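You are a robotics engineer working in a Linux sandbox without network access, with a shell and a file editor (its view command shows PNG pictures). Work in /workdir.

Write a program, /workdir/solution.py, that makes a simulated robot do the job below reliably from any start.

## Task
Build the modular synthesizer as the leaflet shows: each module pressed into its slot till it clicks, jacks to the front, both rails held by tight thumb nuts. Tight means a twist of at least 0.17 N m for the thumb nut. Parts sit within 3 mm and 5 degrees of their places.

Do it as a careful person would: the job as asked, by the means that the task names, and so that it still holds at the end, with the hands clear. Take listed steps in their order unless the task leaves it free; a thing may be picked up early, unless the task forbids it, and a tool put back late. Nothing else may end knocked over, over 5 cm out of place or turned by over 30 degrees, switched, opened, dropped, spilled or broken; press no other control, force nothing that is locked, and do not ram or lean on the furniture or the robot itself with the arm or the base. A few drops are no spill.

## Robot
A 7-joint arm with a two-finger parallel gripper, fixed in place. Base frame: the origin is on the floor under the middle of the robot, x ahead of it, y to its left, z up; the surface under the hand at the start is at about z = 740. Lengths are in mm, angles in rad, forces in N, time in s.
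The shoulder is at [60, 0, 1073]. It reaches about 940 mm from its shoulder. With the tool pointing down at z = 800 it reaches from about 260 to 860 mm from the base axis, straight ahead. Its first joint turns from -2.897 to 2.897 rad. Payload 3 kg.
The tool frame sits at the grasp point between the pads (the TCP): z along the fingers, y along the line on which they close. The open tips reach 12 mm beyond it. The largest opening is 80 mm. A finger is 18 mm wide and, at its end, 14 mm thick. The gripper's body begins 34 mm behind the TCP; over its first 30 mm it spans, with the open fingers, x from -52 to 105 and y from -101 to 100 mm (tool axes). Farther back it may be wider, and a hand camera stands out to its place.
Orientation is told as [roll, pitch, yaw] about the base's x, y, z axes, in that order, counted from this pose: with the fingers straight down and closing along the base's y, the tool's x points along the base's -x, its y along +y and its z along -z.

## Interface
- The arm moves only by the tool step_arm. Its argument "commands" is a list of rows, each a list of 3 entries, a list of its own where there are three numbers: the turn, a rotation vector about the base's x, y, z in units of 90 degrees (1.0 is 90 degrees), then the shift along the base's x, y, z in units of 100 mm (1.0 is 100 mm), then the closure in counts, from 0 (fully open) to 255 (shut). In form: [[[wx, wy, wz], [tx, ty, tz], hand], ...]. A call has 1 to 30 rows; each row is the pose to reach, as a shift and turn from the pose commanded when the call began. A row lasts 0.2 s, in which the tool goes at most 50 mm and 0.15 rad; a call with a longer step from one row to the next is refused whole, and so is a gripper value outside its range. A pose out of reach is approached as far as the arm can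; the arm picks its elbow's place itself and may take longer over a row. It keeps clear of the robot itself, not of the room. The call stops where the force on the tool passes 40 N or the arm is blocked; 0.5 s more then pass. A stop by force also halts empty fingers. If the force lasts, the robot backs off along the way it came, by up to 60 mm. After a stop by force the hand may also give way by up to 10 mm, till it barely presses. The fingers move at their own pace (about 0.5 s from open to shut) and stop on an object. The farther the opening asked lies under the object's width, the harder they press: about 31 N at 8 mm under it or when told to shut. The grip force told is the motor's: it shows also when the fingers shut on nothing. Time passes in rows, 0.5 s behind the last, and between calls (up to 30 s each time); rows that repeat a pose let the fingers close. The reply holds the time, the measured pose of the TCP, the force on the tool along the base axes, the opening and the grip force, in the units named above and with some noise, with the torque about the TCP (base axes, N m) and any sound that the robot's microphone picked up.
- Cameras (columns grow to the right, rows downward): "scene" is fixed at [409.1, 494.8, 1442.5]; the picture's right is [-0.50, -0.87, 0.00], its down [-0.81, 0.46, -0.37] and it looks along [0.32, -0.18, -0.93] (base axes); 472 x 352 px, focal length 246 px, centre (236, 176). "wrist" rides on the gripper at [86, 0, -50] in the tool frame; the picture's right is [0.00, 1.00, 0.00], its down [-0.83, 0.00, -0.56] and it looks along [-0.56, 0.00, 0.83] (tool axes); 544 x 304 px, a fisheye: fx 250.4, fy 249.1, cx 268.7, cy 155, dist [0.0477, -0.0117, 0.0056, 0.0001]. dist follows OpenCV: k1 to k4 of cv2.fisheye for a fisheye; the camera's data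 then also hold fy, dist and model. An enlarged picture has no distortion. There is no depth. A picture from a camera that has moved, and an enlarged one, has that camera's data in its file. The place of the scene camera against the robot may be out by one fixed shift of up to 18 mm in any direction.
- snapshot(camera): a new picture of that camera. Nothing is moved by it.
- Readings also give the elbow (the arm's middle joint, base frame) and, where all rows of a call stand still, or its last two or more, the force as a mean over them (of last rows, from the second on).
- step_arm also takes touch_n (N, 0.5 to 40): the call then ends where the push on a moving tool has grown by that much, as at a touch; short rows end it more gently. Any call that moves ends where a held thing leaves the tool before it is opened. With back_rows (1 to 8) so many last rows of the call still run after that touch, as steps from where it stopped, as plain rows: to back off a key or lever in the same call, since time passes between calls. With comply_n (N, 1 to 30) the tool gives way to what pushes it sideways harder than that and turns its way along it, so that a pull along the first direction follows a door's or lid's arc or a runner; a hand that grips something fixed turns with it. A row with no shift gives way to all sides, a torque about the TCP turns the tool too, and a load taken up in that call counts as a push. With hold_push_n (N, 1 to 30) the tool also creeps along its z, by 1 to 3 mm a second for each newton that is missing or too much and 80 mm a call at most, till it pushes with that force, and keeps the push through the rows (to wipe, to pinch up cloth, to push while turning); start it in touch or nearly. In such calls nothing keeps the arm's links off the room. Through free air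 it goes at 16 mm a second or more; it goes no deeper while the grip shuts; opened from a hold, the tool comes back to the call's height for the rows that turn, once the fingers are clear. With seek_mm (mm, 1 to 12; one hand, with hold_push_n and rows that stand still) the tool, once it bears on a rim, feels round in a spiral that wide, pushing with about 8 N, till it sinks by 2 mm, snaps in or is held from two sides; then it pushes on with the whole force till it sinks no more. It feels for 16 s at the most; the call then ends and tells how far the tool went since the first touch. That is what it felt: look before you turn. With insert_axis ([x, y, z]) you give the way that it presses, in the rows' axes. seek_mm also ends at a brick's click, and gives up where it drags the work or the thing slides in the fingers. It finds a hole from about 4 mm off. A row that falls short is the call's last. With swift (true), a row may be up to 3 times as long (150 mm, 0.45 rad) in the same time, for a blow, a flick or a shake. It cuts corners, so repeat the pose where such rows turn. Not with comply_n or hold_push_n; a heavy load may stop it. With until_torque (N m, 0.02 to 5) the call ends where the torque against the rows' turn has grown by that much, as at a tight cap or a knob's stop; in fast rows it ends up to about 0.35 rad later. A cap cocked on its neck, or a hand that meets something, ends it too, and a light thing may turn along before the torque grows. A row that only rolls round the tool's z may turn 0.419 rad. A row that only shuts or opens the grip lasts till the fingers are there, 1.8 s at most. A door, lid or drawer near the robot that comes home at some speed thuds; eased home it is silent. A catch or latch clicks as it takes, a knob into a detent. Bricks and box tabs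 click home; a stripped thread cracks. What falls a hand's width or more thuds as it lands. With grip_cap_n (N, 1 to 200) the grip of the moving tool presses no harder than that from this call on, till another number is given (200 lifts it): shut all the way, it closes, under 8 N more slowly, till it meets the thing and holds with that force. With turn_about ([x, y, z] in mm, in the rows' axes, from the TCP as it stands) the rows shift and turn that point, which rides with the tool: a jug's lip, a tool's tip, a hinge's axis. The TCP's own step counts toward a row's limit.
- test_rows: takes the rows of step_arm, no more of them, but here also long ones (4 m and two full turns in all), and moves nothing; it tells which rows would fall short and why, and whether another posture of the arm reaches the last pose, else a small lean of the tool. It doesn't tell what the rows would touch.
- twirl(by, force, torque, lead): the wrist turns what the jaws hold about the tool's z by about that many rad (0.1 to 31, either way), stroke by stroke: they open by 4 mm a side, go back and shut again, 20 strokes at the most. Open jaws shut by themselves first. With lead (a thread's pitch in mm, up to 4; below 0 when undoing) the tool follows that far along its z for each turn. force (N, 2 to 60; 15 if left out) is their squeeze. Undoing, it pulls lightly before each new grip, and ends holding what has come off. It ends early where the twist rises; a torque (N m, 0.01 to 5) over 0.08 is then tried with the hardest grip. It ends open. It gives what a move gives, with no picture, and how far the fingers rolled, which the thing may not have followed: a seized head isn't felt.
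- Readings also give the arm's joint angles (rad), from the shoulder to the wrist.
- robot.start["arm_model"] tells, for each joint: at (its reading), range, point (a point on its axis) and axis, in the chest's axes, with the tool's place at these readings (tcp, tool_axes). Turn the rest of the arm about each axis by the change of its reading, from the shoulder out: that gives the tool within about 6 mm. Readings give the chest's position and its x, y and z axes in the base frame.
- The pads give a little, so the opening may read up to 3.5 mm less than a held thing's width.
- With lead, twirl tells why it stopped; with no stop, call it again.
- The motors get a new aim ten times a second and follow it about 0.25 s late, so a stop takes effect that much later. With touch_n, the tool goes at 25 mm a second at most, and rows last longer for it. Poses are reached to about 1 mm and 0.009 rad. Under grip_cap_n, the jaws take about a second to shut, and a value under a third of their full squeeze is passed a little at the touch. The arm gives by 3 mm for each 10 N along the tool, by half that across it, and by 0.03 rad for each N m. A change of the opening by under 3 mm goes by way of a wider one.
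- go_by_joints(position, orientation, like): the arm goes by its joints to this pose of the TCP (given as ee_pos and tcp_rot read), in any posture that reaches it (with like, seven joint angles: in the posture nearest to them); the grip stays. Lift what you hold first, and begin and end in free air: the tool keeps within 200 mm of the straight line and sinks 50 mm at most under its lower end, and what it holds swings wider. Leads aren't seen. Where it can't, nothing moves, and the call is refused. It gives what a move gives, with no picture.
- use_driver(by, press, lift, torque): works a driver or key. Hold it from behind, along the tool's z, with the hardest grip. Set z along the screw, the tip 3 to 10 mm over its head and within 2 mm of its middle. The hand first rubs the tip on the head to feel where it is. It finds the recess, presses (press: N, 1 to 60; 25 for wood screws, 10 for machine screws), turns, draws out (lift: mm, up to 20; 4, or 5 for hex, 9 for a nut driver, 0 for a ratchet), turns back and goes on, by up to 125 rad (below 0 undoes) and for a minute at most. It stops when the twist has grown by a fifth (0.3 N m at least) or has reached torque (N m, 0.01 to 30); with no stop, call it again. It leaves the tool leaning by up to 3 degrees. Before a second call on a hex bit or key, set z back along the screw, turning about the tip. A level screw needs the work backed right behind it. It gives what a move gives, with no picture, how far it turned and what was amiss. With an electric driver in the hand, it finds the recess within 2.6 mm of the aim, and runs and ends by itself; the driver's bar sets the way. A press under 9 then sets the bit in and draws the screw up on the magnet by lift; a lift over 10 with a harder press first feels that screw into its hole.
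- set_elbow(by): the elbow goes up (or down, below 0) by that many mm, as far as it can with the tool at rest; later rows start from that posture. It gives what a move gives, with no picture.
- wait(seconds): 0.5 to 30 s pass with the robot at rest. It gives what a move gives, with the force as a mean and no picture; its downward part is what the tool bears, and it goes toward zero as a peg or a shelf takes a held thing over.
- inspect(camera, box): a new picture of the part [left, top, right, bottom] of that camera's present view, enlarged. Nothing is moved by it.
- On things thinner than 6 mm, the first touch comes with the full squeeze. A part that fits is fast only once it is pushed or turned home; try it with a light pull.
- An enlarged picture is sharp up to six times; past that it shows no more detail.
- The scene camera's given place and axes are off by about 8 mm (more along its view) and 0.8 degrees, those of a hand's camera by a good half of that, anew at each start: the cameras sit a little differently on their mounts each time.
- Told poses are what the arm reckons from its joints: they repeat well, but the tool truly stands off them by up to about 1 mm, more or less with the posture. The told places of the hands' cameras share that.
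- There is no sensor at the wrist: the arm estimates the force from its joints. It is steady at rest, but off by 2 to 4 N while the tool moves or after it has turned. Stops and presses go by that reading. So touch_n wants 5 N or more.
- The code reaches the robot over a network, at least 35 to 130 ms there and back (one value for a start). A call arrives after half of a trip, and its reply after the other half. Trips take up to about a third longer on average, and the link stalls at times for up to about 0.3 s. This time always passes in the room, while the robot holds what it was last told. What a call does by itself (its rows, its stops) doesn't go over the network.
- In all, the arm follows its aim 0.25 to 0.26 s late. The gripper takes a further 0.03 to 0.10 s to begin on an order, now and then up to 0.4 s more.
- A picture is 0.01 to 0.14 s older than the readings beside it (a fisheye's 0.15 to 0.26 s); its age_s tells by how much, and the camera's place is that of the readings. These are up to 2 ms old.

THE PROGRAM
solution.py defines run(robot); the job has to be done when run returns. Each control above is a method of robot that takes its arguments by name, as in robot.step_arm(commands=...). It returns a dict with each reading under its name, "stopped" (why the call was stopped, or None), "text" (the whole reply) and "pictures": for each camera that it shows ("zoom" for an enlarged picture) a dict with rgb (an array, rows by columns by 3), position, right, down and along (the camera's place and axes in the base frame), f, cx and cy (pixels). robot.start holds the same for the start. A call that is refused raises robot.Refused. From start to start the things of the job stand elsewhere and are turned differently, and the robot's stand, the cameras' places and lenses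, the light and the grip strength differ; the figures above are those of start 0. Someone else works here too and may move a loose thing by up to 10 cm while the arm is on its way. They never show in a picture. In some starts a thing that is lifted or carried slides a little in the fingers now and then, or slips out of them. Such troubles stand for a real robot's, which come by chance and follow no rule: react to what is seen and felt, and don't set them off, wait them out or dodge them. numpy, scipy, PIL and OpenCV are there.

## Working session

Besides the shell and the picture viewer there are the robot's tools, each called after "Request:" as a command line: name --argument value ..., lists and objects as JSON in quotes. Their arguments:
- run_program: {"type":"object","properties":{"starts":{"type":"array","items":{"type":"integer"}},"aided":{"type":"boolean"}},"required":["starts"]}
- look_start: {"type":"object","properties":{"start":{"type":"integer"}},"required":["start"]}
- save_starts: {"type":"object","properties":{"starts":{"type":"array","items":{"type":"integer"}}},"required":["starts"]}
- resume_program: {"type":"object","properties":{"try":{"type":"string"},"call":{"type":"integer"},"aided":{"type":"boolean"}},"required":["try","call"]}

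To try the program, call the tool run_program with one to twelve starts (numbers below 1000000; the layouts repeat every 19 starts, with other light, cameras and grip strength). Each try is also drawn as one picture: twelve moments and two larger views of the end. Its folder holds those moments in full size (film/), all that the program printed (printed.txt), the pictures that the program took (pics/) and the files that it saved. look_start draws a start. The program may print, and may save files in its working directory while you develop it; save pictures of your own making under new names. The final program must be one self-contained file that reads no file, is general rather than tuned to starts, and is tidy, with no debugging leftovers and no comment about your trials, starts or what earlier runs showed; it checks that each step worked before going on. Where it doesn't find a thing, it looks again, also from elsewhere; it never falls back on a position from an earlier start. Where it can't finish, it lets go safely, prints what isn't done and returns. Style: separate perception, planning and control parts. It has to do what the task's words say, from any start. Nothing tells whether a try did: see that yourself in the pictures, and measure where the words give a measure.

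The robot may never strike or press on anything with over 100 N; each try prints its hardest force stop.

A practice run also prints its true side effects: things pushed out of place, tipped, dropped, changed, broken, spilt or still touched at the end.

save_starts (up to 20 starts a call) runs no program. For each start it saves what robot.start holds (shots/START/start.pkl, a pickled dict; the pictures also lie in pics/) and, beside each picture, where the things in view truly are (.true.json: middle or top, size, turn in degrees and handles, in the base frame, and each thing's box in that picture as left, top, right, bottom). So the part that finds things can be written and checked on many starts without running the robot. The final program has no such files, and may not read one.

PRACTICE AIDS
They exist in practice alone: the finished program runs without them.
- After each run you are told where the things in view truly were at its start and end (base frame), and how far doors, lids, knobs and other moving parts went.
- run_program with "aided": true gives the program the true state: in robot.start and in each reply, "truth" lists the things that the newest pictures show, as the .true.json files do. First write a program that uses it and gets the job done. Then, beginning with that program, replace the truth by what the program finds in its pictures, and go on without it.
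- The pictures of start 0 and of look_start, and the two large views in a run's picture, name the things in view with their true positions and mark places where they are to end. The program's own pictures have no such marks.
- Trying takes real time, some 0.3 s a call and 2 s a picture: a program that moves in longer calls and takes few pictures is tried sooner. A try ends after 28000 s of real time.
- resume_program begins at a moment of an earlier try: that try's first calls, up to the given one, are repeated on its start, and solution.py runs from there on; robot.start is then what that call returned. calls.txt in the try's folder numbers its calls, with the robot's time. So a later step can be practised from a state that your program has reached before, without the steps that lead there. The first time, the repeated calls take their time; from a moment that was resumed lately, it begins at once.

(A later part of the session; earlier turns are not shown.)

```bash
cd /workdir && ls && wc -l src/* && cat dev/build.py && cat src/60_task.py
```

```text
dev
pics
runs
shots
solution.py
src
start0
  151 src/10_geometry.py
  162 src/20_shape.py
  155 src/30_vision.py
  290 src/32_search.py
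  131 src/34_bench.py
  222 src/40_planning.py
  131 src/50_control.py
  411 src/60_task.py
 1653 total
# build.py [final] [stop=N] [probe=1] [state=runs/x/vNNN.pkl] [extra=file]
import sys,glob,pickle
o=dict(a.split('=') for a in sys.argv[1:] if '=' in a)
s=''.join(open(f).read() for f in sorted(glob.glob('/workdir/src/*.py')))
if 'final' in sys.argv: s=''.join(l for l in s.splitlines(True) if '#DEV' not in l)
else:
    st=pickle.load(open(o['state'],'rb'))['state'] if 'state' in o else None
    s+=open('/workdir/dev/hooks.py').read()+f"STOP_AT={o.get('stop',0)}\nPROBE={o.get('probe',0)}\nSTATE={st!r}\n"
    if st: s+=f"_S['calls']={int(o['state'].split('/v')[-1][:-4])}\n"; s=s.replace('robot.start["pictures"]["wrist"]','robot.snapshot(camera="wrist")["pictures"]["wrist"]').replace('self.robot, self.reading = robot, robot.start','self.robot, self.reading = robot, robot.wait(seconds=0.5)')
    if 'extra' in o: s+=open(o['extra']).read()
compile(s,'solution.py','exec'); open('/workdir/solution.py','w').write(s); print(len(s.splitlines()),'lines')


# ======================================================================== the job

class Scout:
    """Moves the hand about the bench and finds things with its camera."""

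    def __init__(self, robot):
        self.arm, self.bench = Arm(robot), Bench()
        self.lost_at = None

    def go(self, goal, load=None):
        waypoints = route(self.arm.aim, goal, self.arm.gap, self.bench.things(), load)
        if waypoints is None:
            raise Setback("there is no clear way for the hand")
        self.arm.follow(waypoints, 45 if load is None else 25)

    def look_from(self, tools):
        """A picture from the first of the poses that is clear and in reach, as a list of one or none."""
        for tool in tools:
            if suits_arm(tool) and hand_room(tool, self.arm.gap, self.bench.things()) > 12 and self.arm.can_reach(tool):
                self.go(tool)
                return [self.arm.look()]
        return []

    def look_at(self, target, distance, angles):
        """Pictures of the target at these yaws and pitches, or as near to them as the arm gets."""
        if self.arm.opening < WIDEST_GAP:
            self.go(shifted(self.arm.aim, Z * max(0, self.bench.floor + 110 - self.arm.aim[2, 3])))
            self.arm.set_fingers(WIDEST_GAP)
        views = []
        for yaw, pitch in angles:
            views += self.look_from(lookout(self.arm.camera, target, distance + back, yaw, pitch - ease)
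                                    for ease in (0, 0.15, 0.3, 0.5) for back in (0, 40, 80))
        return views

    def survey(self):
        """Finds the case, calibrates the camera on the scene and takes stock of the parts."""
        arm, bench = self.arm, self.bench
        arm.set_fingers(WIDEST_GAP)
        for x, y in itertools.product((540, 400, 660), (80, -220, 380)):
            arm.follow([hand_pose((x, y, TABLE_HEIGHT + 320), lean=(0, 0.2))])
            case = find_case(arm.look(wide=True))
            if case and case.match > GOOD_MATCH:
                break
        else:
            raise Setback("the case is not to be seen")
        views = []
        for position, yaw, pitch in SURVEY_POSES:
            views += self.look_from(case.frame @ pose(position - X * back, hand_rotation(yaw, pitch - back / 300))
                                    for back in (0, 25, 50, 90))
        mount, points = calibrate(views)
        if mount is None:
            raise Setback("too little is in view to calibrate the camera")
        arm.mount = mount
        case = refit(case, views, (), UPRIGHT, 10)
        case.frame, case.match = fit(CASE, case.frame, views, (), UPRIGHT, (8, 4, 2, 1))
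        note("survey", diff(mount, np.eye(4)), diff(case.frame, np.eye(4)), case.match)  #DEV
        if case.match < GOOD_MATCH:
            raise Setback("the case is not where it seemed to be")
        bench.case, bench.case_home, bench.leaflet = case, case.frame, find_leaflet(points, case)
        for view in (views[1], views[-1], views[0]):
            bench.take_stock([view], FINDERS.values())

    def inspect_case(self):
        """Looks at the case from three sides and finds its place anew; gives those pictures."""
        case = self.bench.case
        views = self.look_at(case.middle, 300, [(heading(case.frame) + yaw, pitch) for yaw, pitch in CASE_ANGLES])
        if not views or not self.bench.locate_case(views):
            raise Setback("the case is not where it was")
        return views

    def confirm(self, thing):
        """Looks closely at a loose thing and updates its pose; tells whether it is there."""
        bench, flat = self.bench, tilt(thing.frame) < 0.01
        if thing.shape is RAIL:
            yaw = wrap(heading(thing.frame) + np.pi / 2, np.pi)
            angles = [(yaw, 0.3), (yaw + 0.8, 0), (yaw - 0.8, 0)]
            views = self.look_at(thing.middle + 45 * X * flat, 300, angles[:1] if flat else angles)
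        else:
            angles = [(0, 0.1), (0.9, 0), (-0.9, 0), (0, 0.5)]
            views = self.look_at(thing.middle, 185, angles[:1] if flat else angles)
        if not any(bench.in_sight(thing, view) for view in views):
            views += self.look_at(thing.middle, 220, [(0, 0.6), (1.5, 0.2), (-1.3, 0.2)])
        seen = views and recognise(thing, views, bench.things(thing), bench.rest_heights(thing))
        if not seen:
            return False
        thing.frame, thing.match = seen.frame, seen.match
        bench.take_stock(views, [])
        if thing.shape is RAIL:
            bench.track_case(views)
        return thing in bench.loose

    def search(self, name, spot, fallen):
        """Looks round a spot for things of that name; tells whether all of them are accounted for."""
        if not self.bench.has_all(name):
            angles = [(0, 0.4), (1.2, 0.15), (0, -0.05), (-1.1, 0.15)]
            views = self.look_at(np.r_[spot[:2], self.bench.floor + 20], 290, angles if fallen else angles[:1])
            if len(views) > fallen:
                self.bench.take_stock(views, [FINDERS[name]], fallen)
        return self.bench.has_all(name)

    def find(self, name, near):
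        """A loose thing of that name, freshly seen; one that was lost comes first."""
        bench, phantoms = self.bench, []
        spots = search_spots(bench.case, near if self.lost_at is None else self.lost_at)
        while True:
            if self.lost_at is not None:
                near, self.lost_at = self.lost_at, None
                if not self.search(name, near, False):
                    self.search(name, near, True)
            bench.loose = [t for t in bench.loose if sum(length(t.middle - place) < 8 for place in phantoms) < 2]
            known = [thing for thing in bench.loose if thing.name == name]
            if known and len(phantoms) < 8:
                thing = min(known, key=lambda t: length(t.middle - near) - 3 * t.middle[2])
                if self.confirm(thing):
                    return thing
                bench.forget(thing)
                phantoms.append(thing.middle)
                self.lost_at = thing.middle
            elif spots:
                self.search(name, *spots.pop(0))
            else:
                raise Setback(f"no {name} is to be seen")


class Handler(Scout):
    """Takes things up, carries them and leaves them in their seats."""

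    def __init__(self, robot):
        super().__init__(robot)
        self.held = self.hold = None

    def plan(self, thing, goals, seat=None):
        """A grip and a goal within the arm's reach; the goals are mere resting places unless a seat is given."""
        grips, release = possible_grips(thing, exact=seat is not None), seat.release if seat else 0
        for grip, goal in itertools.islice(transfers(thing, grips, goals, self.bench.things(thing), release), 40):
            end = goal @ grip.hold
            if self.arm.can_reach(grip.tool @ pose(-Z * 30), grip.tool, shifted(end, Z * 60), end):
                return grip, goal
        return None, None

    def take(self, thing, grip):
        arm, bench = self.arm, self.bench
        note("take", thing.name, hand_numbers(grip.tool), grip.opening, grip.cost)  #DEV
        arm.set_fingers(grip.opening)
        self.go(grip.tool @ pose(-Z * 30))
        bench.forget(thing)
        self.lost_at = thing.middle
        if not is_still_there(thing, arm.look(), bench.things()):
            raise Setback(f"the {thing.name} has been moved")
        arm.feel(grip.tool, 9)
        if not arm.is_at(grip.tool, 3):
            raise Setback(f"the fingers met something beside the {thing.name}")
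        hold = inverse(thing.frame) @ arm.tool @ pose(-Y * (inverse(grip.tool) @ arm.tool)[1, 3])
        if not arm.grasp(grip.width):
            raise Setback(f"the {thing.name} does not sit right between the fingers")
        if arm.feel(shifted(arm.aim, Z * 10), 16):
            arm.set_fingers(grip.opening)
            raise Setback(f"the {thing.name} is stuck")
        self.held, self.hold = thing, pose(hold[:3, 3], grip.hold[:3, :3])

    def carry_over(self, goal, height):
        """Brings the held thing over the goal and sees how it sits in the fingers; gives that picture."""
        self.go(shifted(goal @ self.hold, Z * height), carry(inverse(self.hold), self.held.shape.solids.skin(4)))
        if self.held.shape is RAIL:
            return []
        view = self.arm.look()
        seen = refit_in_hand(self.in_hand(), view)
        note("held", seen.name, diff(seen.frame, self.in_hand().frame), seen.match, error(seen))  #DEV
        if seen.match > POOR_MATCH:
            self.hold = inverse(seen.frame) @ view.tool
        return [view]

    def in_hand(self):
        return Thing(self.held.name, self.held.shape, self.arm.tool @ inverse(self.hold))

    def height_over(self, goal):
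        return self.in_hand().frame[2, 3] - goal[2, 3]

    def let_go(self, play):
        self.held.frame = self.in_hand().frame
        self.bench.loose.append(self.held)
        self.held = self.lost_at = None
        self.arm.set_fingers(self.arm.gap + play)
        self.arm.follow([self.arm.aim @ pose(-Z * 26)], 12)

    def set_down(self, goal):
        thing = self.held
        self.carry_over(goal, 15)
        self.arm.feel(shifted(goal @ self.hold, Z * 0.5), 7)
        self.let_go(8)
        thing.frame = goal

    def insert(self, seat, way_round):
        """Lowers the held thing into its seat, feeling round where it catches, and lets it go."""
        arm, bench = self.arm, self.bench
        for _ in range(3):
            views = self.carry_over(bench.case.frame @ way_round, seat.depth + 9)
            bench.track_case(views, self.in_hand())
            goal = bench.case.frame @ way_round
            stations = [goal @ way for way in seat.way_in] or [shifted(goal, Z * (seat.depth + 5))]
            if not any(arm.feel(station @ self.hold, 9) for station in stations):
                arm.feel(shifted(goal @ self.hold, Z * seat.release), 7)
            home = max(seat.release, 0) + 2.5
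            for _ in range(2):
                if self.height_over(goal) > home:
                    note("SEEK", self.height_over(goal))  #DEV
                    arm.seek()
            height = self.height_over(goal)
            if -3.2 < height <= home:
                if height < seat.release - 2:
                    arm.feel(shifted(arm.tool, Z * (seat.release - height)), 15)
                return self.let_go(5)
            arm.feel(shifted(arm.tool, Z * (seat.depth + 18 - height)), 20)
        raise Setback(f"the {seat.name} does not go into its place")

    def bring(self, seat):
        """Gets a loose thing into the seat, setting it down between whiles if it lies awkwardly."""
        for _ in range(4):
            goal = self.bench.case.frame @ seat.frame
            thing = self.find(seat.name, goal[:3, 3])
            if lies_at(thing, goal):
                return thing
            grip, goal = self.plan(thing, [self.bench.case.frame @ seat.frame], seat)
            if grip:
                self.take(thing, grip)
                self.insert(seat, inverse(self.bench.case.frame) @ goal)
                return thing
            grip, goal = self.plan(thing, resting_places(thing, self.bench))
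            if grip is None:
                self.bench.forget(thing)
                self.lost_at = thing.middle
                break
            self.take(thing, grip)
            self.set_down(goal)
        raise Setback(f"the hand cannot get at the {seat.name}")

    def put_back(self):
        """Sets the held thing down on a free place, or else where it was taken."""
        arm, thing = self.arm, self.held
        places = [place @ way for place in resting_places(thing, self.bench) for way in symmetries(thing.shape)]
        clear = (place for place in places if suits_arm(place @ self.hold)
                 and hand_room(place @ self.hold, arm.gap + 8, self.bench.things()) > -1
                 and arm.can_reach(place @ self.hold))
        self.set_down(next(clear, thing.frame))

    def withdraw(self):
        """Sets down what is held and brings the empty hand up into free air."""
        arm = self.arm
        if self.held and arm.holding:
            with contextlib.suppress(Setback):
                self.put_back()
        if self.held:
            self.held, self.lost_at = None, arm.tool[:3, 3]
        with contextlib.suppress(Setback):
            if arm.holding:
                arm.feel(shifted(arm.aim, Z * (self.bench.floor - arm.aim[2, 3])), 7)
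        with contextlib.suppress(Setback):
            if arm.opening == 0:
                arm.set_fingers(arm.gap + 6)
            out = arm.tool @ pose(-Z * 20)
            arm.follow([out, shifted(out, Z * max(0, self.bench.floor + 170 - out[2, 3]))], 20)


class Assembler(Handler):
    """Builds the synthesizer step by step, checking each step and mending what goes wrong."""

    TRIES_PER_STEP = 9

    def count_as_fitted(self, thing, seat, views):
        """Checks that the pictures show the thing in its seat."""
        bench = self.bench
        goal = bench.case.frame @ seat.frame
        bench.forget(thing)
        seen = views and refit(Thing(thing.name, thing.shape, goal), views, bench.things(), NEARBY)
        note("sits", thing.name, diff(seen.frame, goal), seen.match, error(seen))  #DEV
        if not seen or seen.match < POOR_MATCH or not lies_at(seen, goal):
            self.lost_at = goal[:3, 3]
            raise Setback(f"the {thing.name} does not lie in its place")
        thing.frame = goal
        bench.fitted.append(thing)

    def press(self, name):
        """Presses on a module's knob with shut fingers; gives how far it then stands over its seat."""
        arm, case = self.arm, self.bench.case
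        knob = case.frame @ seat_of_module(name).frame @ pose(Z * (KNOB_TOP + FINGERTIP), DOWN)
        self.go(shifted(knob, Z * 12))
        if arm.opening:
            arm.set_fingers(0)
        arm.feel(shifted(knob, -Z * 6), 6)
        arm.push(5)
        height = arm.tool[2, 3] - knob[2, 3]
        note("pressed", name, height)  #DEV
        arm.follow([shifted(knob, Z * 30)], 15)
        return height

    def press_again(self):
        """Presses all fitted modules home, as one was heard to pop out of its catch."""
        self.arm.sounds.clear()
        for thing in self.bench.fitted:
            if thing.name in MODULES:
                self.press(thing.name)
        if "pop" in self.arm.sounds:
            raise Setback("a module has come loose again")

    def fit_module(self, name):
        seat = seat_of_module(name)
        self.arm.sounds -= CLICKS
        module = self.bring(seat)
        if self.press(name) > 3.5 or not self.arm.sounds & CLICKS:
            raise Setback(f"the {name} has not clicked home")
        module.frame = self.bench.case.frame @ seat.frame
        views = self.look_at(module.middle, 180, [(heading(module.frame), 0)])
        self.count_as_fitted(module, seat, views)
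        self.bench.track_case(views)

    def fit_rail(self, end):
        seat = seat_of_rail(end)
        rail = self.bring(seat)
        rail.frame = self.bench.case.frame @ seat.frame
        views = self.look_at(rail.middle, 290, [(heading(self.bench.case.frame), 0.1)])
        self.count_as_fitted(rail, seat, views)
        self.bench.track_case(views)

    def fit_nut(self, end, side):
        seat = seat_of_nut(end, side)
        nut = self.bring(seat)
        felt = nut.frame[:3, 3]
        self.count_as_fitted(nut, seat, [self.arm.look()])
        nut.frame = pose(felt, nut.frame[:3, :3])

    def thread_left(self, nut, start):
        """How far the nut, seen from above, has yet to go down its stud."""
        view, others = self.arm.look(), self.bench.things(nut)
        fits = [fit(NUT, pose(start - Z * down), [view], others, NEARBY) for down in (0, 2, 4, 6)]
        frame, match = max(fits, key=lambda result: result[1])
        note("nut", frame[:3, 3] - start + Z * THREAD_TRAVEL, match, error(Thing("nut", NUT, frame)))  #DEV
        if match < POOR_MATCH:
            raise Setback("the nut is not on its stud")
        return frame[2, 3] - start[2] + THREAD_TRAVEL

    def tighten_nut(self, end, side):
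        arm, bench = self.arm, self.bench
        stud = (bench.case.frame @ seat_of_nut(end, side).frame)[:3, 3]
        nut = min(bench.fitted, key=lambda thing: length(thing.frame[:3, 3] - stud))
        start, opening = nut.frame[:3, 3], NUT_WIDTH + 9
        lowest = start + Z * (FINGERTIP + 4 - THREAD_TRAVEL)
        low, high = turning_range(lowest, bench.things(nut))
        lead, above = THREAD_PITCH * (high - low) / (2 * np.pi), hand_pose(lowest + Z * 24, high)
        self.go(above)
        left = self.thread_left(nut, start)
        for _ in range(3):
            arm.set_fingers(opening)
            height = np.clip(left - 2, 0, THREAD_TRAVEL - 2)
            arm.feel(hand_pose(lowest + Z * height, high), 9)
            if arm.tool[2, 3] > lowest[2] + height + 2.5:
                raise Setback("the fingers met something beside the nut")
            for number in range(int(np.ceil((np.clip(left + 1, 0, THREAD_TRAVEL) + 0.3) / lead))):
                arm.stroke(high - low, np.clip(height - number * lead, 0, lead))
            probe(arm, nut)  #DEV
            tight = arm.twist(TIGHT_TORQUE)
            arm.follow([shifted(arm.aim, Z * 24), above], 12)
            left = self.thread_left(nut, start)
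            if tight and left < THREAD_TRAVEL / 2:
                nut.frame = shifted(nut.frame, -Z * THREAD_TRAVEL)
                return
        raise Setback("the nut does not get tight")

    def steps(self):
        yield "finding the kit", self.survey
        for name in LEAFLET_ORDER:
            yield f"{name} module", functools.partial(self.fit_module, name)
        ends, sides = {1: "back", -1: "front"}, {1: "left", -1: "right"}
        for end in ends:
            yield f"{ends[end]} rail", functools.partial(self.fit_rail, end)
        for side, end in itertools.product(sides, ends):
            yield f"{ends[end]} {sides[side]} nut", functools.partial(self.fit_nut, end, side)
            yield f"tightening the {ends[end]} {sides[side]} nut", functools.partial(self.tighten_nut, end, side)

    def attempt(self, title, step):
        for number in range(self.TRIES_PER_STEP):
            note("=====", title)  #DEV
            try:
                if self.bench.case and number % 3 == 2:
                    self.inspect_case()
                step()
                return True
            except (Setback, self.arm.robot.Refused) as trouble:
                print(f"{title}: {trouble}")
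                note("SETBACK", trouble)  #DEV
                if self.bench.case:
                    self.withdraw()
        return False

    def complete(self, title, step):
        """Does a step and presses home the modules that came loose in it; tells whether both worked."""
        return self.attempt(title, step) and ("pop" not in self.arm.sounds or self.attempt(title, self.press_again))


def run(robot):
    robot = spy(robot)  #DEV
    assembler = Assembler(robot)
    steps = list(assembler.steps())
    steps = resume(assembler, steps)  #DEV
    while steps and assembler.complete(*steps[0]):
        steps.pop(0)
        checkpoint(assembler, steps)  #DEV
    if assembler.bench.case:
        assembler.withdraw()
    print("Not done: " + ", ".join(title for title, _ in steps) if steps else "The synthesizer is built.")
```

```bash
cd /workdir && cat src/10_geometry.py src/20_shape.py
```

```text
import contextlib
import functools
import itertools
import re
from dataclasses import dataclass, field

import cv2
import numpy as np
from scipy.optimize import least_squares
from scipy.spatial.transform import Rotation

# ======================================================================== geometry

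X, Y, Z = np.eye(3)
HALF_TURN = np.diag([-1.0, -1.0, 1.0, 1.0])


def pose(position=(0, 0, 0), rotation=None):
    matrix = np.eye(4)
    matrix[:3, 3] = position
    if rotation is not None:
        matrix[:3, :3] = rotation
    return matrix


def turn(vector):
    return Rotation.from_rotvec(vector).as_matrix()


def turn_vector(rotation):
    return Rotation.from_matrix(rotation).as_rotvec()


def inverse(frame):
    return pose(-frame[:3, 3] @ frame[:3, :3], frame[:3, :3].T)


def carry(frame, points):
    return np.asarray(points, float) @ frame[:3, :3].T + frame[:3, 3]


def shifted(frame, shift):
    return pose(frame[:3, 3] + shift, frame[:3, :3])


def length(vectors):
    return np.linalg.norm(vectors, axis=-1)


def unit(vectors):
    return vectors / np.maximum(length(vectors), 1e-9)[..., None]


def wrap(angle, period=2 * np.pi):
    return (angle + period / 2) % period - period / 2


def heading(frame):
    return np.arctan2(frame[1, 0], frame[0, 0])


def tilt(frame):
    return np.arccos(np.clip(frame[2, 2], -1, 1))


def meeting_point(origins, directions):
    """The point nearest to a bundle of rays (leading axes are batches)."""
    across = np.eye(3) - directions[..., :, None] * directions[..., None, :]
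    pull = (across @ origins[..., None]).sum(-3)
    return np.linalg.solve(across.sum(-3) + 1e-9 * np.eye(3), pull)[..., 0]


class Solids:
    """Boxes and upright cylinders in one frame, each as (low corner, high corner, is round)."""

    def __init__(self, pieces):
        self.pieces = pieces
        low, high, is_round = (np.array(column) for column in zip(*pieces))
        self.centre, self.half, self.round = (low + high) / 2, abs(high - low) / 2, is_round
        self.low, self.high = (self.centre - self.half).min(0), (self.centre + self.half).max(0)

    def distance(self, points):
        """Signed distance from each point to the nearest piece."""
        offset = abs(points[:, None] - self.centre)
        excess = offset - self.half
        excess[:, self.round, 0] = length(offset[:, self.round, :2]) - self.half[self.round, 0]
        excess[:, self.round, 1] = -1e3
        return (length(np.maximum(excess, 0)) + np.minimum(excess.max(2), 0)).min(1)

    def hide(self, points, eye, grow=0.0):
        """Whether a piece lies between each point and the eye."""
        half = np.maximum(self.half + grow, 0.01)
        start = points[:, None] - self.centre
        way = (eye - points)[:, None] + 1e-9
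        first, second = (-half - start) / way, (half - start) / way
        enter, leave = np.minimum(first, second).max(2), np.maximum(first, second).min(2)
        span = (way[..., :2] ** 2).sum(2)
        middle = -(start[..., :2] * way[..., :2]).sum(2) / span
        chord = np.sqrt(np.maximum(middle ** 2 + (half[:, 0] ** 2 - (start[..., :2] ** 2).sum(2)) / span, 0))
        enter = np.where(self.round, np.maximum(enter, middle - chord), enter)
        leave = np.where(self.round, np.minimum(leave, middle + chord), leave)
        return (np.minimum(leave, 1) > np.maximum(enter, 0)).any(1)

    def skin(self, spacing):
        """Points spread over the pieces' surfaces."""
        clouds = []
        for centre, half, is_round in zip(self.centre, self.half, self.round):
            cube = grid(*(np.linspace(-1, 1, int(np.ceil(2 * h / spacing)) + 1) for h in half))
            cube = cube[abs(cube).max(1) == 1]
            if is_round:
                cube[:, :2] = unit(cube[:, :2]) * abs(cube[:, :2]).max(1, keepdims=True)
            clouds.append(centre + cube * half)
        return np.vstack(clouds)


def grid(*axes):
    return np.stack(np.meshgrid(*axes, indexing="ij"), -1).reshape(-1, len(axes)).astype(float)


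def box(xs, ys, zs):
    """A box from ranges; a single number stands for plus and minus that."""
    ranges = [(-r, r) if np.isscalar(r) else r for r in (xs, ys, zs)]
    return [r[0] for r in ranges], [r[1] for r in ranges], False


def post(x, y, radius, zs):
    return [x - radius, y - radius, zs[0]], [x + radius, y + radius, zs[1]], True


def line(start, end, spacing=4.0):
    """Samples of a straight edge, each a point followed by its tangent."""
    start, way = np.array(start, float), np.subtract(end, start).astype(float)
    count = max(2, round(length(way) / spacing))
    points = start + way * ((np.arange(count) + 0.5) / count)[:, None]
    return np.c_[points, np.tile(unit(way), (count, 1))]


def loop(corners, spacing=4.0):
    return np.vstack([line(a, b, spacing) for a, b in zip(corners, corners[1:] + corners[:1])])


def rectangle(xs, ys, z, spacing=4.0):
    (x0, y0, _), (x1, y1, _), _ = box(xs, ys, z)
    return loop([(x0, y0, z), (x1, y0, z), (x1, y1, z), (x0, y1, z)], spacing)


def ring(x, y, radius, z, count):
    angle = (np.arange(count) + 0.5) * 2 * np.pi / count
    cos, sin, zero = np.cos(angle), np.sin(angle), np.zeros(count)
    return np.c_[x + radius * cos, y + radius * sin, zero + z, -sin, cos, zero]


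# ======================================================================== the kit and the hand

SIDES = (1, -1)
TABLE_HEIGHT = 740.0
BOARD_THICKNESS = 14.0
LEAFLET_ORDER = ("oscillator", "noise", "filter", "envelope", "delay", "output")
SLOT_PITCH, SLOT_FLOOR, SLOT_RIM = 39.0, 8.2, 49.5
CHEEK_TOP, STUD_X, STUD_Y, STUD_TOP = 52.6, 66.0, 128.0, 72.8
PANEL_TOP, KNOB_TOP, KNOB_WIDTH = 44.1, 63.4, 20.0
RAIL_WIDTH, RAIL_THICKNESS, RAIL_REST = 16.0, 8.0, 8.0
NUT_WIDTH, NUT_HEIGHT, THREAD_PITCH, THREAD_TRAVEL = 24.4, 13.0, 1.0, 6.2
NUT_GRIP, TIGHT_TORQUE = 33, 0.2
FINGERTIP, WIDEST_GAP = 12.0, 80.0
KIT = {**dict.fromkeys(LEAFLET_ORDER, 1), "rail": 2, "nut": 4}
CLICKS = {"snap", "click"}


@dataclass
class Shape:
    """A rigid thing: its bulk, the edges that show on it, and a few of them to search with."""
    solids: Solids
    edges: np.ndarray = None
    posts: list = field(default_factory=list)
    sketch: np.ndarray = None
    long_edges: list = field(default_factory=list)

    def outline(self, eye):
        """The edge samples that can be seen from the eye, flanks of cylinders included."""
        samples = [self.edges]
        for low, high, _ in self.posts:
            axis = np.add(low, high) * [0.5, 0.5, 0]
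            radius, toward = (high[0] - low[0]) / 2, (eye - axis) * [1, 1, 0]
            if length(toward) > 2 * radius:
                for side in SIDES:
                    flank = axis + turn(Z * side * np.arccos(radius / length(toward))) @ unit(toward) * radius
                    samples.append(line(flank + Z * low[2], flank + Z * high[2], 2.5))
        samples = np.vstack(samples)
        return samples[~self.solids.hide(samples[:, :3], eye, -0.3)]


@dataclass(eq=False)
class Thing:
    name: str
    shape: Shape
    frame: np.ndarray
    match: float = 0.0

    @property
    def middle(self):
        return carry(self.frame, (self.shape.solids.low + self.shape.solids.high) / 2)


def module_shape(trimmer_ys):
    """Origin under the body, x from the jacks toward the name, z along the big knob."""
    under = PANEL_TOP - 2.2
    posts = [post(0, 0, KNOB_WIDTH / 2, (PANEL_TOP, KNOB_TOP))]
    posts += [post(36, y, 4.75, (PANEL_TOP, 50.3)) for y in trimmer_ys]
    jacks = [post(-46, 9 * side, 4.4, (PANEL_TOP, 47.4)) for side in SIDES]
    edges = [rectangle(66.5, 19, PANEL_TOP, 2.5), rectangle(66.5, 19, under, 5), rectangle(49.5, 16.3, 0, 8),
             ring(0, 0, 10, KNOB_TOP, 24), ring(0, 0, 10, PANEL_TOP, 24), rectangle((2.6, 10), 1, KNOB_TOP, 2)]
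    edges += [ring(36, y, 4.75, z, 10) for y in trimmer_ys for z in (PANEL_TOP, 50.3)]
    sketch = [rectangle(66.5, 19, PANEL_TOP, 13), ring(0, 0, 10, KNOB_TOP, 8), ring(0, 0, 10, PANEL_TOP, 6)]
    for side in SIDES:
        flank = 16.3 * side
        edges += [ring(-46, 9 * side, 1.75, 47.4, 10), ring(-46, 9 * side, 4.1, 47.4, 6),
                  loop([(-40, flank, 8), (40, flank, 8), (40, flank, 34), (-40, flank, 34)], 8)]
        edges += [line((49.5 * end, flank, 0), (49.5 * end, flank, under), 8) for end in SIDES]
        sketch.append(ring(-46, 9 * side, 4.1, 47.4, 3))
    solids = Solids([box(49.5, 16.3, (0, under + 1)), box(66.5, 19, (under, PANEL_TOP))] + posts + jacks)
    return Shape(solids, np.vstack(edges), posts, np.vstack(sketch), [(66.5, 19 * s, PANEL_TOP) for s in SIDES])


def case_shape():
    """Origin under the middle, x toward the back, y toward the first slot."""
    top = CHEEK_TOP - 0.2
    studs = [post(STUD_X * a, STUD_Y * b, 2.8, (top, STUD_TOP)) for a in SIDES for b in SIDES]
    pieces = [box(78, 119, (0, SLOT_FLOOR))] + studs
    edges = [loop([(-78, -80.6, 18.7), (-78, 80.6, 18.7), (-78, 80.6, 39.7), (-78, -80.6, 39.7)], 10)]
    sketch = []
    for side in SIDES:
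        cheek = (117.3 * side, 139.4 * side)
        pieces += [box(77.2, cheek, (0, top)), box((50.7 * side, 78 * side), 119, (0, SLOT_RIM))]
        edges += [rectangle(77.1, cheek, top)] + [ring(STUD_X * a, STUD_Y * side, 2.2, STUD_TOP, 8) for a in SIDES]
        edges += [line((x * side, -117, SLOT_RIM), (x * side, 117, SLOT_RIM)) for x in (50.7, 78)]
        sketch += [rectangle(77.1, cheek, top, 25), line((50.7 * side, -117, SLOT_RIM), (50.7 * side, 117, SLOT_RIM), 40)]
    for y in (np.arange(5) - 2) * SLOT_PITCH:
        pieces.append(box(52, (y - 2.5, y + 2.5), (0, 46.4)))
        edges += [line((-50, y + 2.5 * side, 46.4), (50, y + 2.5 * side, 46.4), 10) for side in SIDES]
        sketch.append(line((-50, y, 48), (50, y, 48), 50))
    edges += [rectangle(30, (y - 4, y + 4), SLOT_FLOOR + 0.1) for y in (np.arange(6) - 2.5) * SLOT_PITCH]
    long_edges = [(77, y * side, top) for y in (117.3, 139.4) for side in SIDES]
    return Shape(Solids(pieces), np.vstack(edges), studs, np.vstack(sketch), long_edges)


def board_shape():
    """The kit board with its blocks and rail rests, and the table under it, in the case's frame."""
    pieces = [box((-202, 98), 380, (-BOARD_THICKNESS - 1, 0)), box(900, 1200, (-200, -BOARD_THICKNESS))]
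    for a, b in itertools.product(SIDES, SIDES):
        pieces += [box((79 * a, 89 * a), (100 * b, 129 * b), (0, 12)), box((37 * a, 66 * a), (141 * b, 151 * b), (0, 12))]
    return Shape(Solids(pieces + [box((-194, -106), (85 * side, 95 * side), (0, 8)) for side in SIDES]))


def rail_shape():
    """Origin in the middle, x along the rail, z along its holes."""
    half = RAIL_THICKNESS / 2
    edges = [rectangle(140, 7.85, half * side, 6) for side in SIDES]
    edges += [ring(STUD_Y * end, 0, 3.6, half * side, 14) for end in SIDES for side in SIDES]
    edges += [line((140 * end, -7, half * side), (140 * end, 7, half * side), 3) for end in SIDES for side in SIDES]
    sketch = [rectangle(140, 7.85, half, 28)] + [ring(STUD_Y * end, 0, 3.6, half, 5) for end in SIDES]
    return Shape(Solids([box(140, RAIL_WIDTH / 2, half)]), np.vstack(edges), [], np.vstack(sketch),
                 [(140, 7.85 * side, half) for side in SIDES])


def nut_shape():
    """Origin under the collar, z along the thread."""
    radius = NUT_WIDTH / 2
    knurl = post(0, 0, radius, (4, NUT_HEIGHT))
    edges = [ring(0, 0, radius, NUT_HEIGHT, 36), ring(0, 0, radius, 4, 36),
             ring(0, 0, 2.8, NUT_HEIGHT, 14), ring(0, 0, 2.8, 0, 14)]
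    sketch = [ring(0, 0, radius, NUT_HEIGHT, 12), ring(0, 0, radius, 4, 8), ring(0, 0, 2.8, NUT_HEIGHT, 4)]
    return Shape(Solids([knurl, post(0, 0, 7, (0, 5))]), np.vstack(edges), [knurl], np.vstack(sketch))


def finger_solids(gap):
    """The two fingers in the tool's frame."""
    stages = (((-6, FINGERTIP), 0, 14.5), ((-16, -6), 7, 20), ((-23, -16), 10, 24), ((-38, -23), 12, 27))
    return Solids([box(9, (side * (gap / 2 + inner), side * (gap / 2 + outer)), zs)
                   for side in SIDES for zs, inner, outer in stages])


CASE, BOARD, RAIL, NUT, ANY_MODULE = case_shape(), board_shape(), rail_shape(), nut_shape(), module_shape(())
MODULES = {name: module_shape((9, -9) if name in ("oscillator", "filter", "envelope") else (0,))
           for name in LEAFLET_ORDER}
RAIL_ENDS = Shape(RAIL.solids, RAIL.edges[(abs(RAIL.edges[:, 0]) > 120) & (abs(RAIL.edges[:, 3]) < 0.9)])
LEAFLET = Shape(Solids([box((-2, 120), 270, (-30, 290))]))
PALM = Solids([box(22, 103, (-75, -37)), box((-53, -22), 17, (-80, -42)), box((74, 116), 15, (-90, -43)),
               box((22, 74), 15, (-95, -65)), post(0, 0, 48, (-230, -75))])


def joined(things):
    """Things that stand square to the first of them, as one thing in its frame."""
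    pieces, edges, posts = [], [], []
    for thing in things:
        place, shape = inverse(things[0].frame) @ thing.frame, thing.shape
        pieces += [(*carry(place, (low, high)), is_round) for low, high, is_round in shape.solids.pieces]
        posts += [(*carry(place, (low, high)), True) for low, high, _ in shape.posts]
        edges.append(np.c_[carry(place, shape.edges[:, :3]), shape.edges[:, 3:] @ place[:3, :3].T])
    shape = Shape(Solids(pieces), np.vstack(edges), posts)
    shape.sketch = shape.outline(1000 * Z)[::12]
    return Thing(things[0].name, shape, things[0].frame)


def room_for(points, things, enough=25.0):
    """The least distance from the points to the things, told up to enough."""
    least = enough
    for thing in things:
        solids, local = thing.shape.solids, carry(inverse(thing.frame), points)
        near = local[((local > solids.low - max(least, 0)) & (local < solids.high + max(least, 0))).all(1)]
        if len(near):
            least = min(least, solids.distance(near).min())
    return least
```

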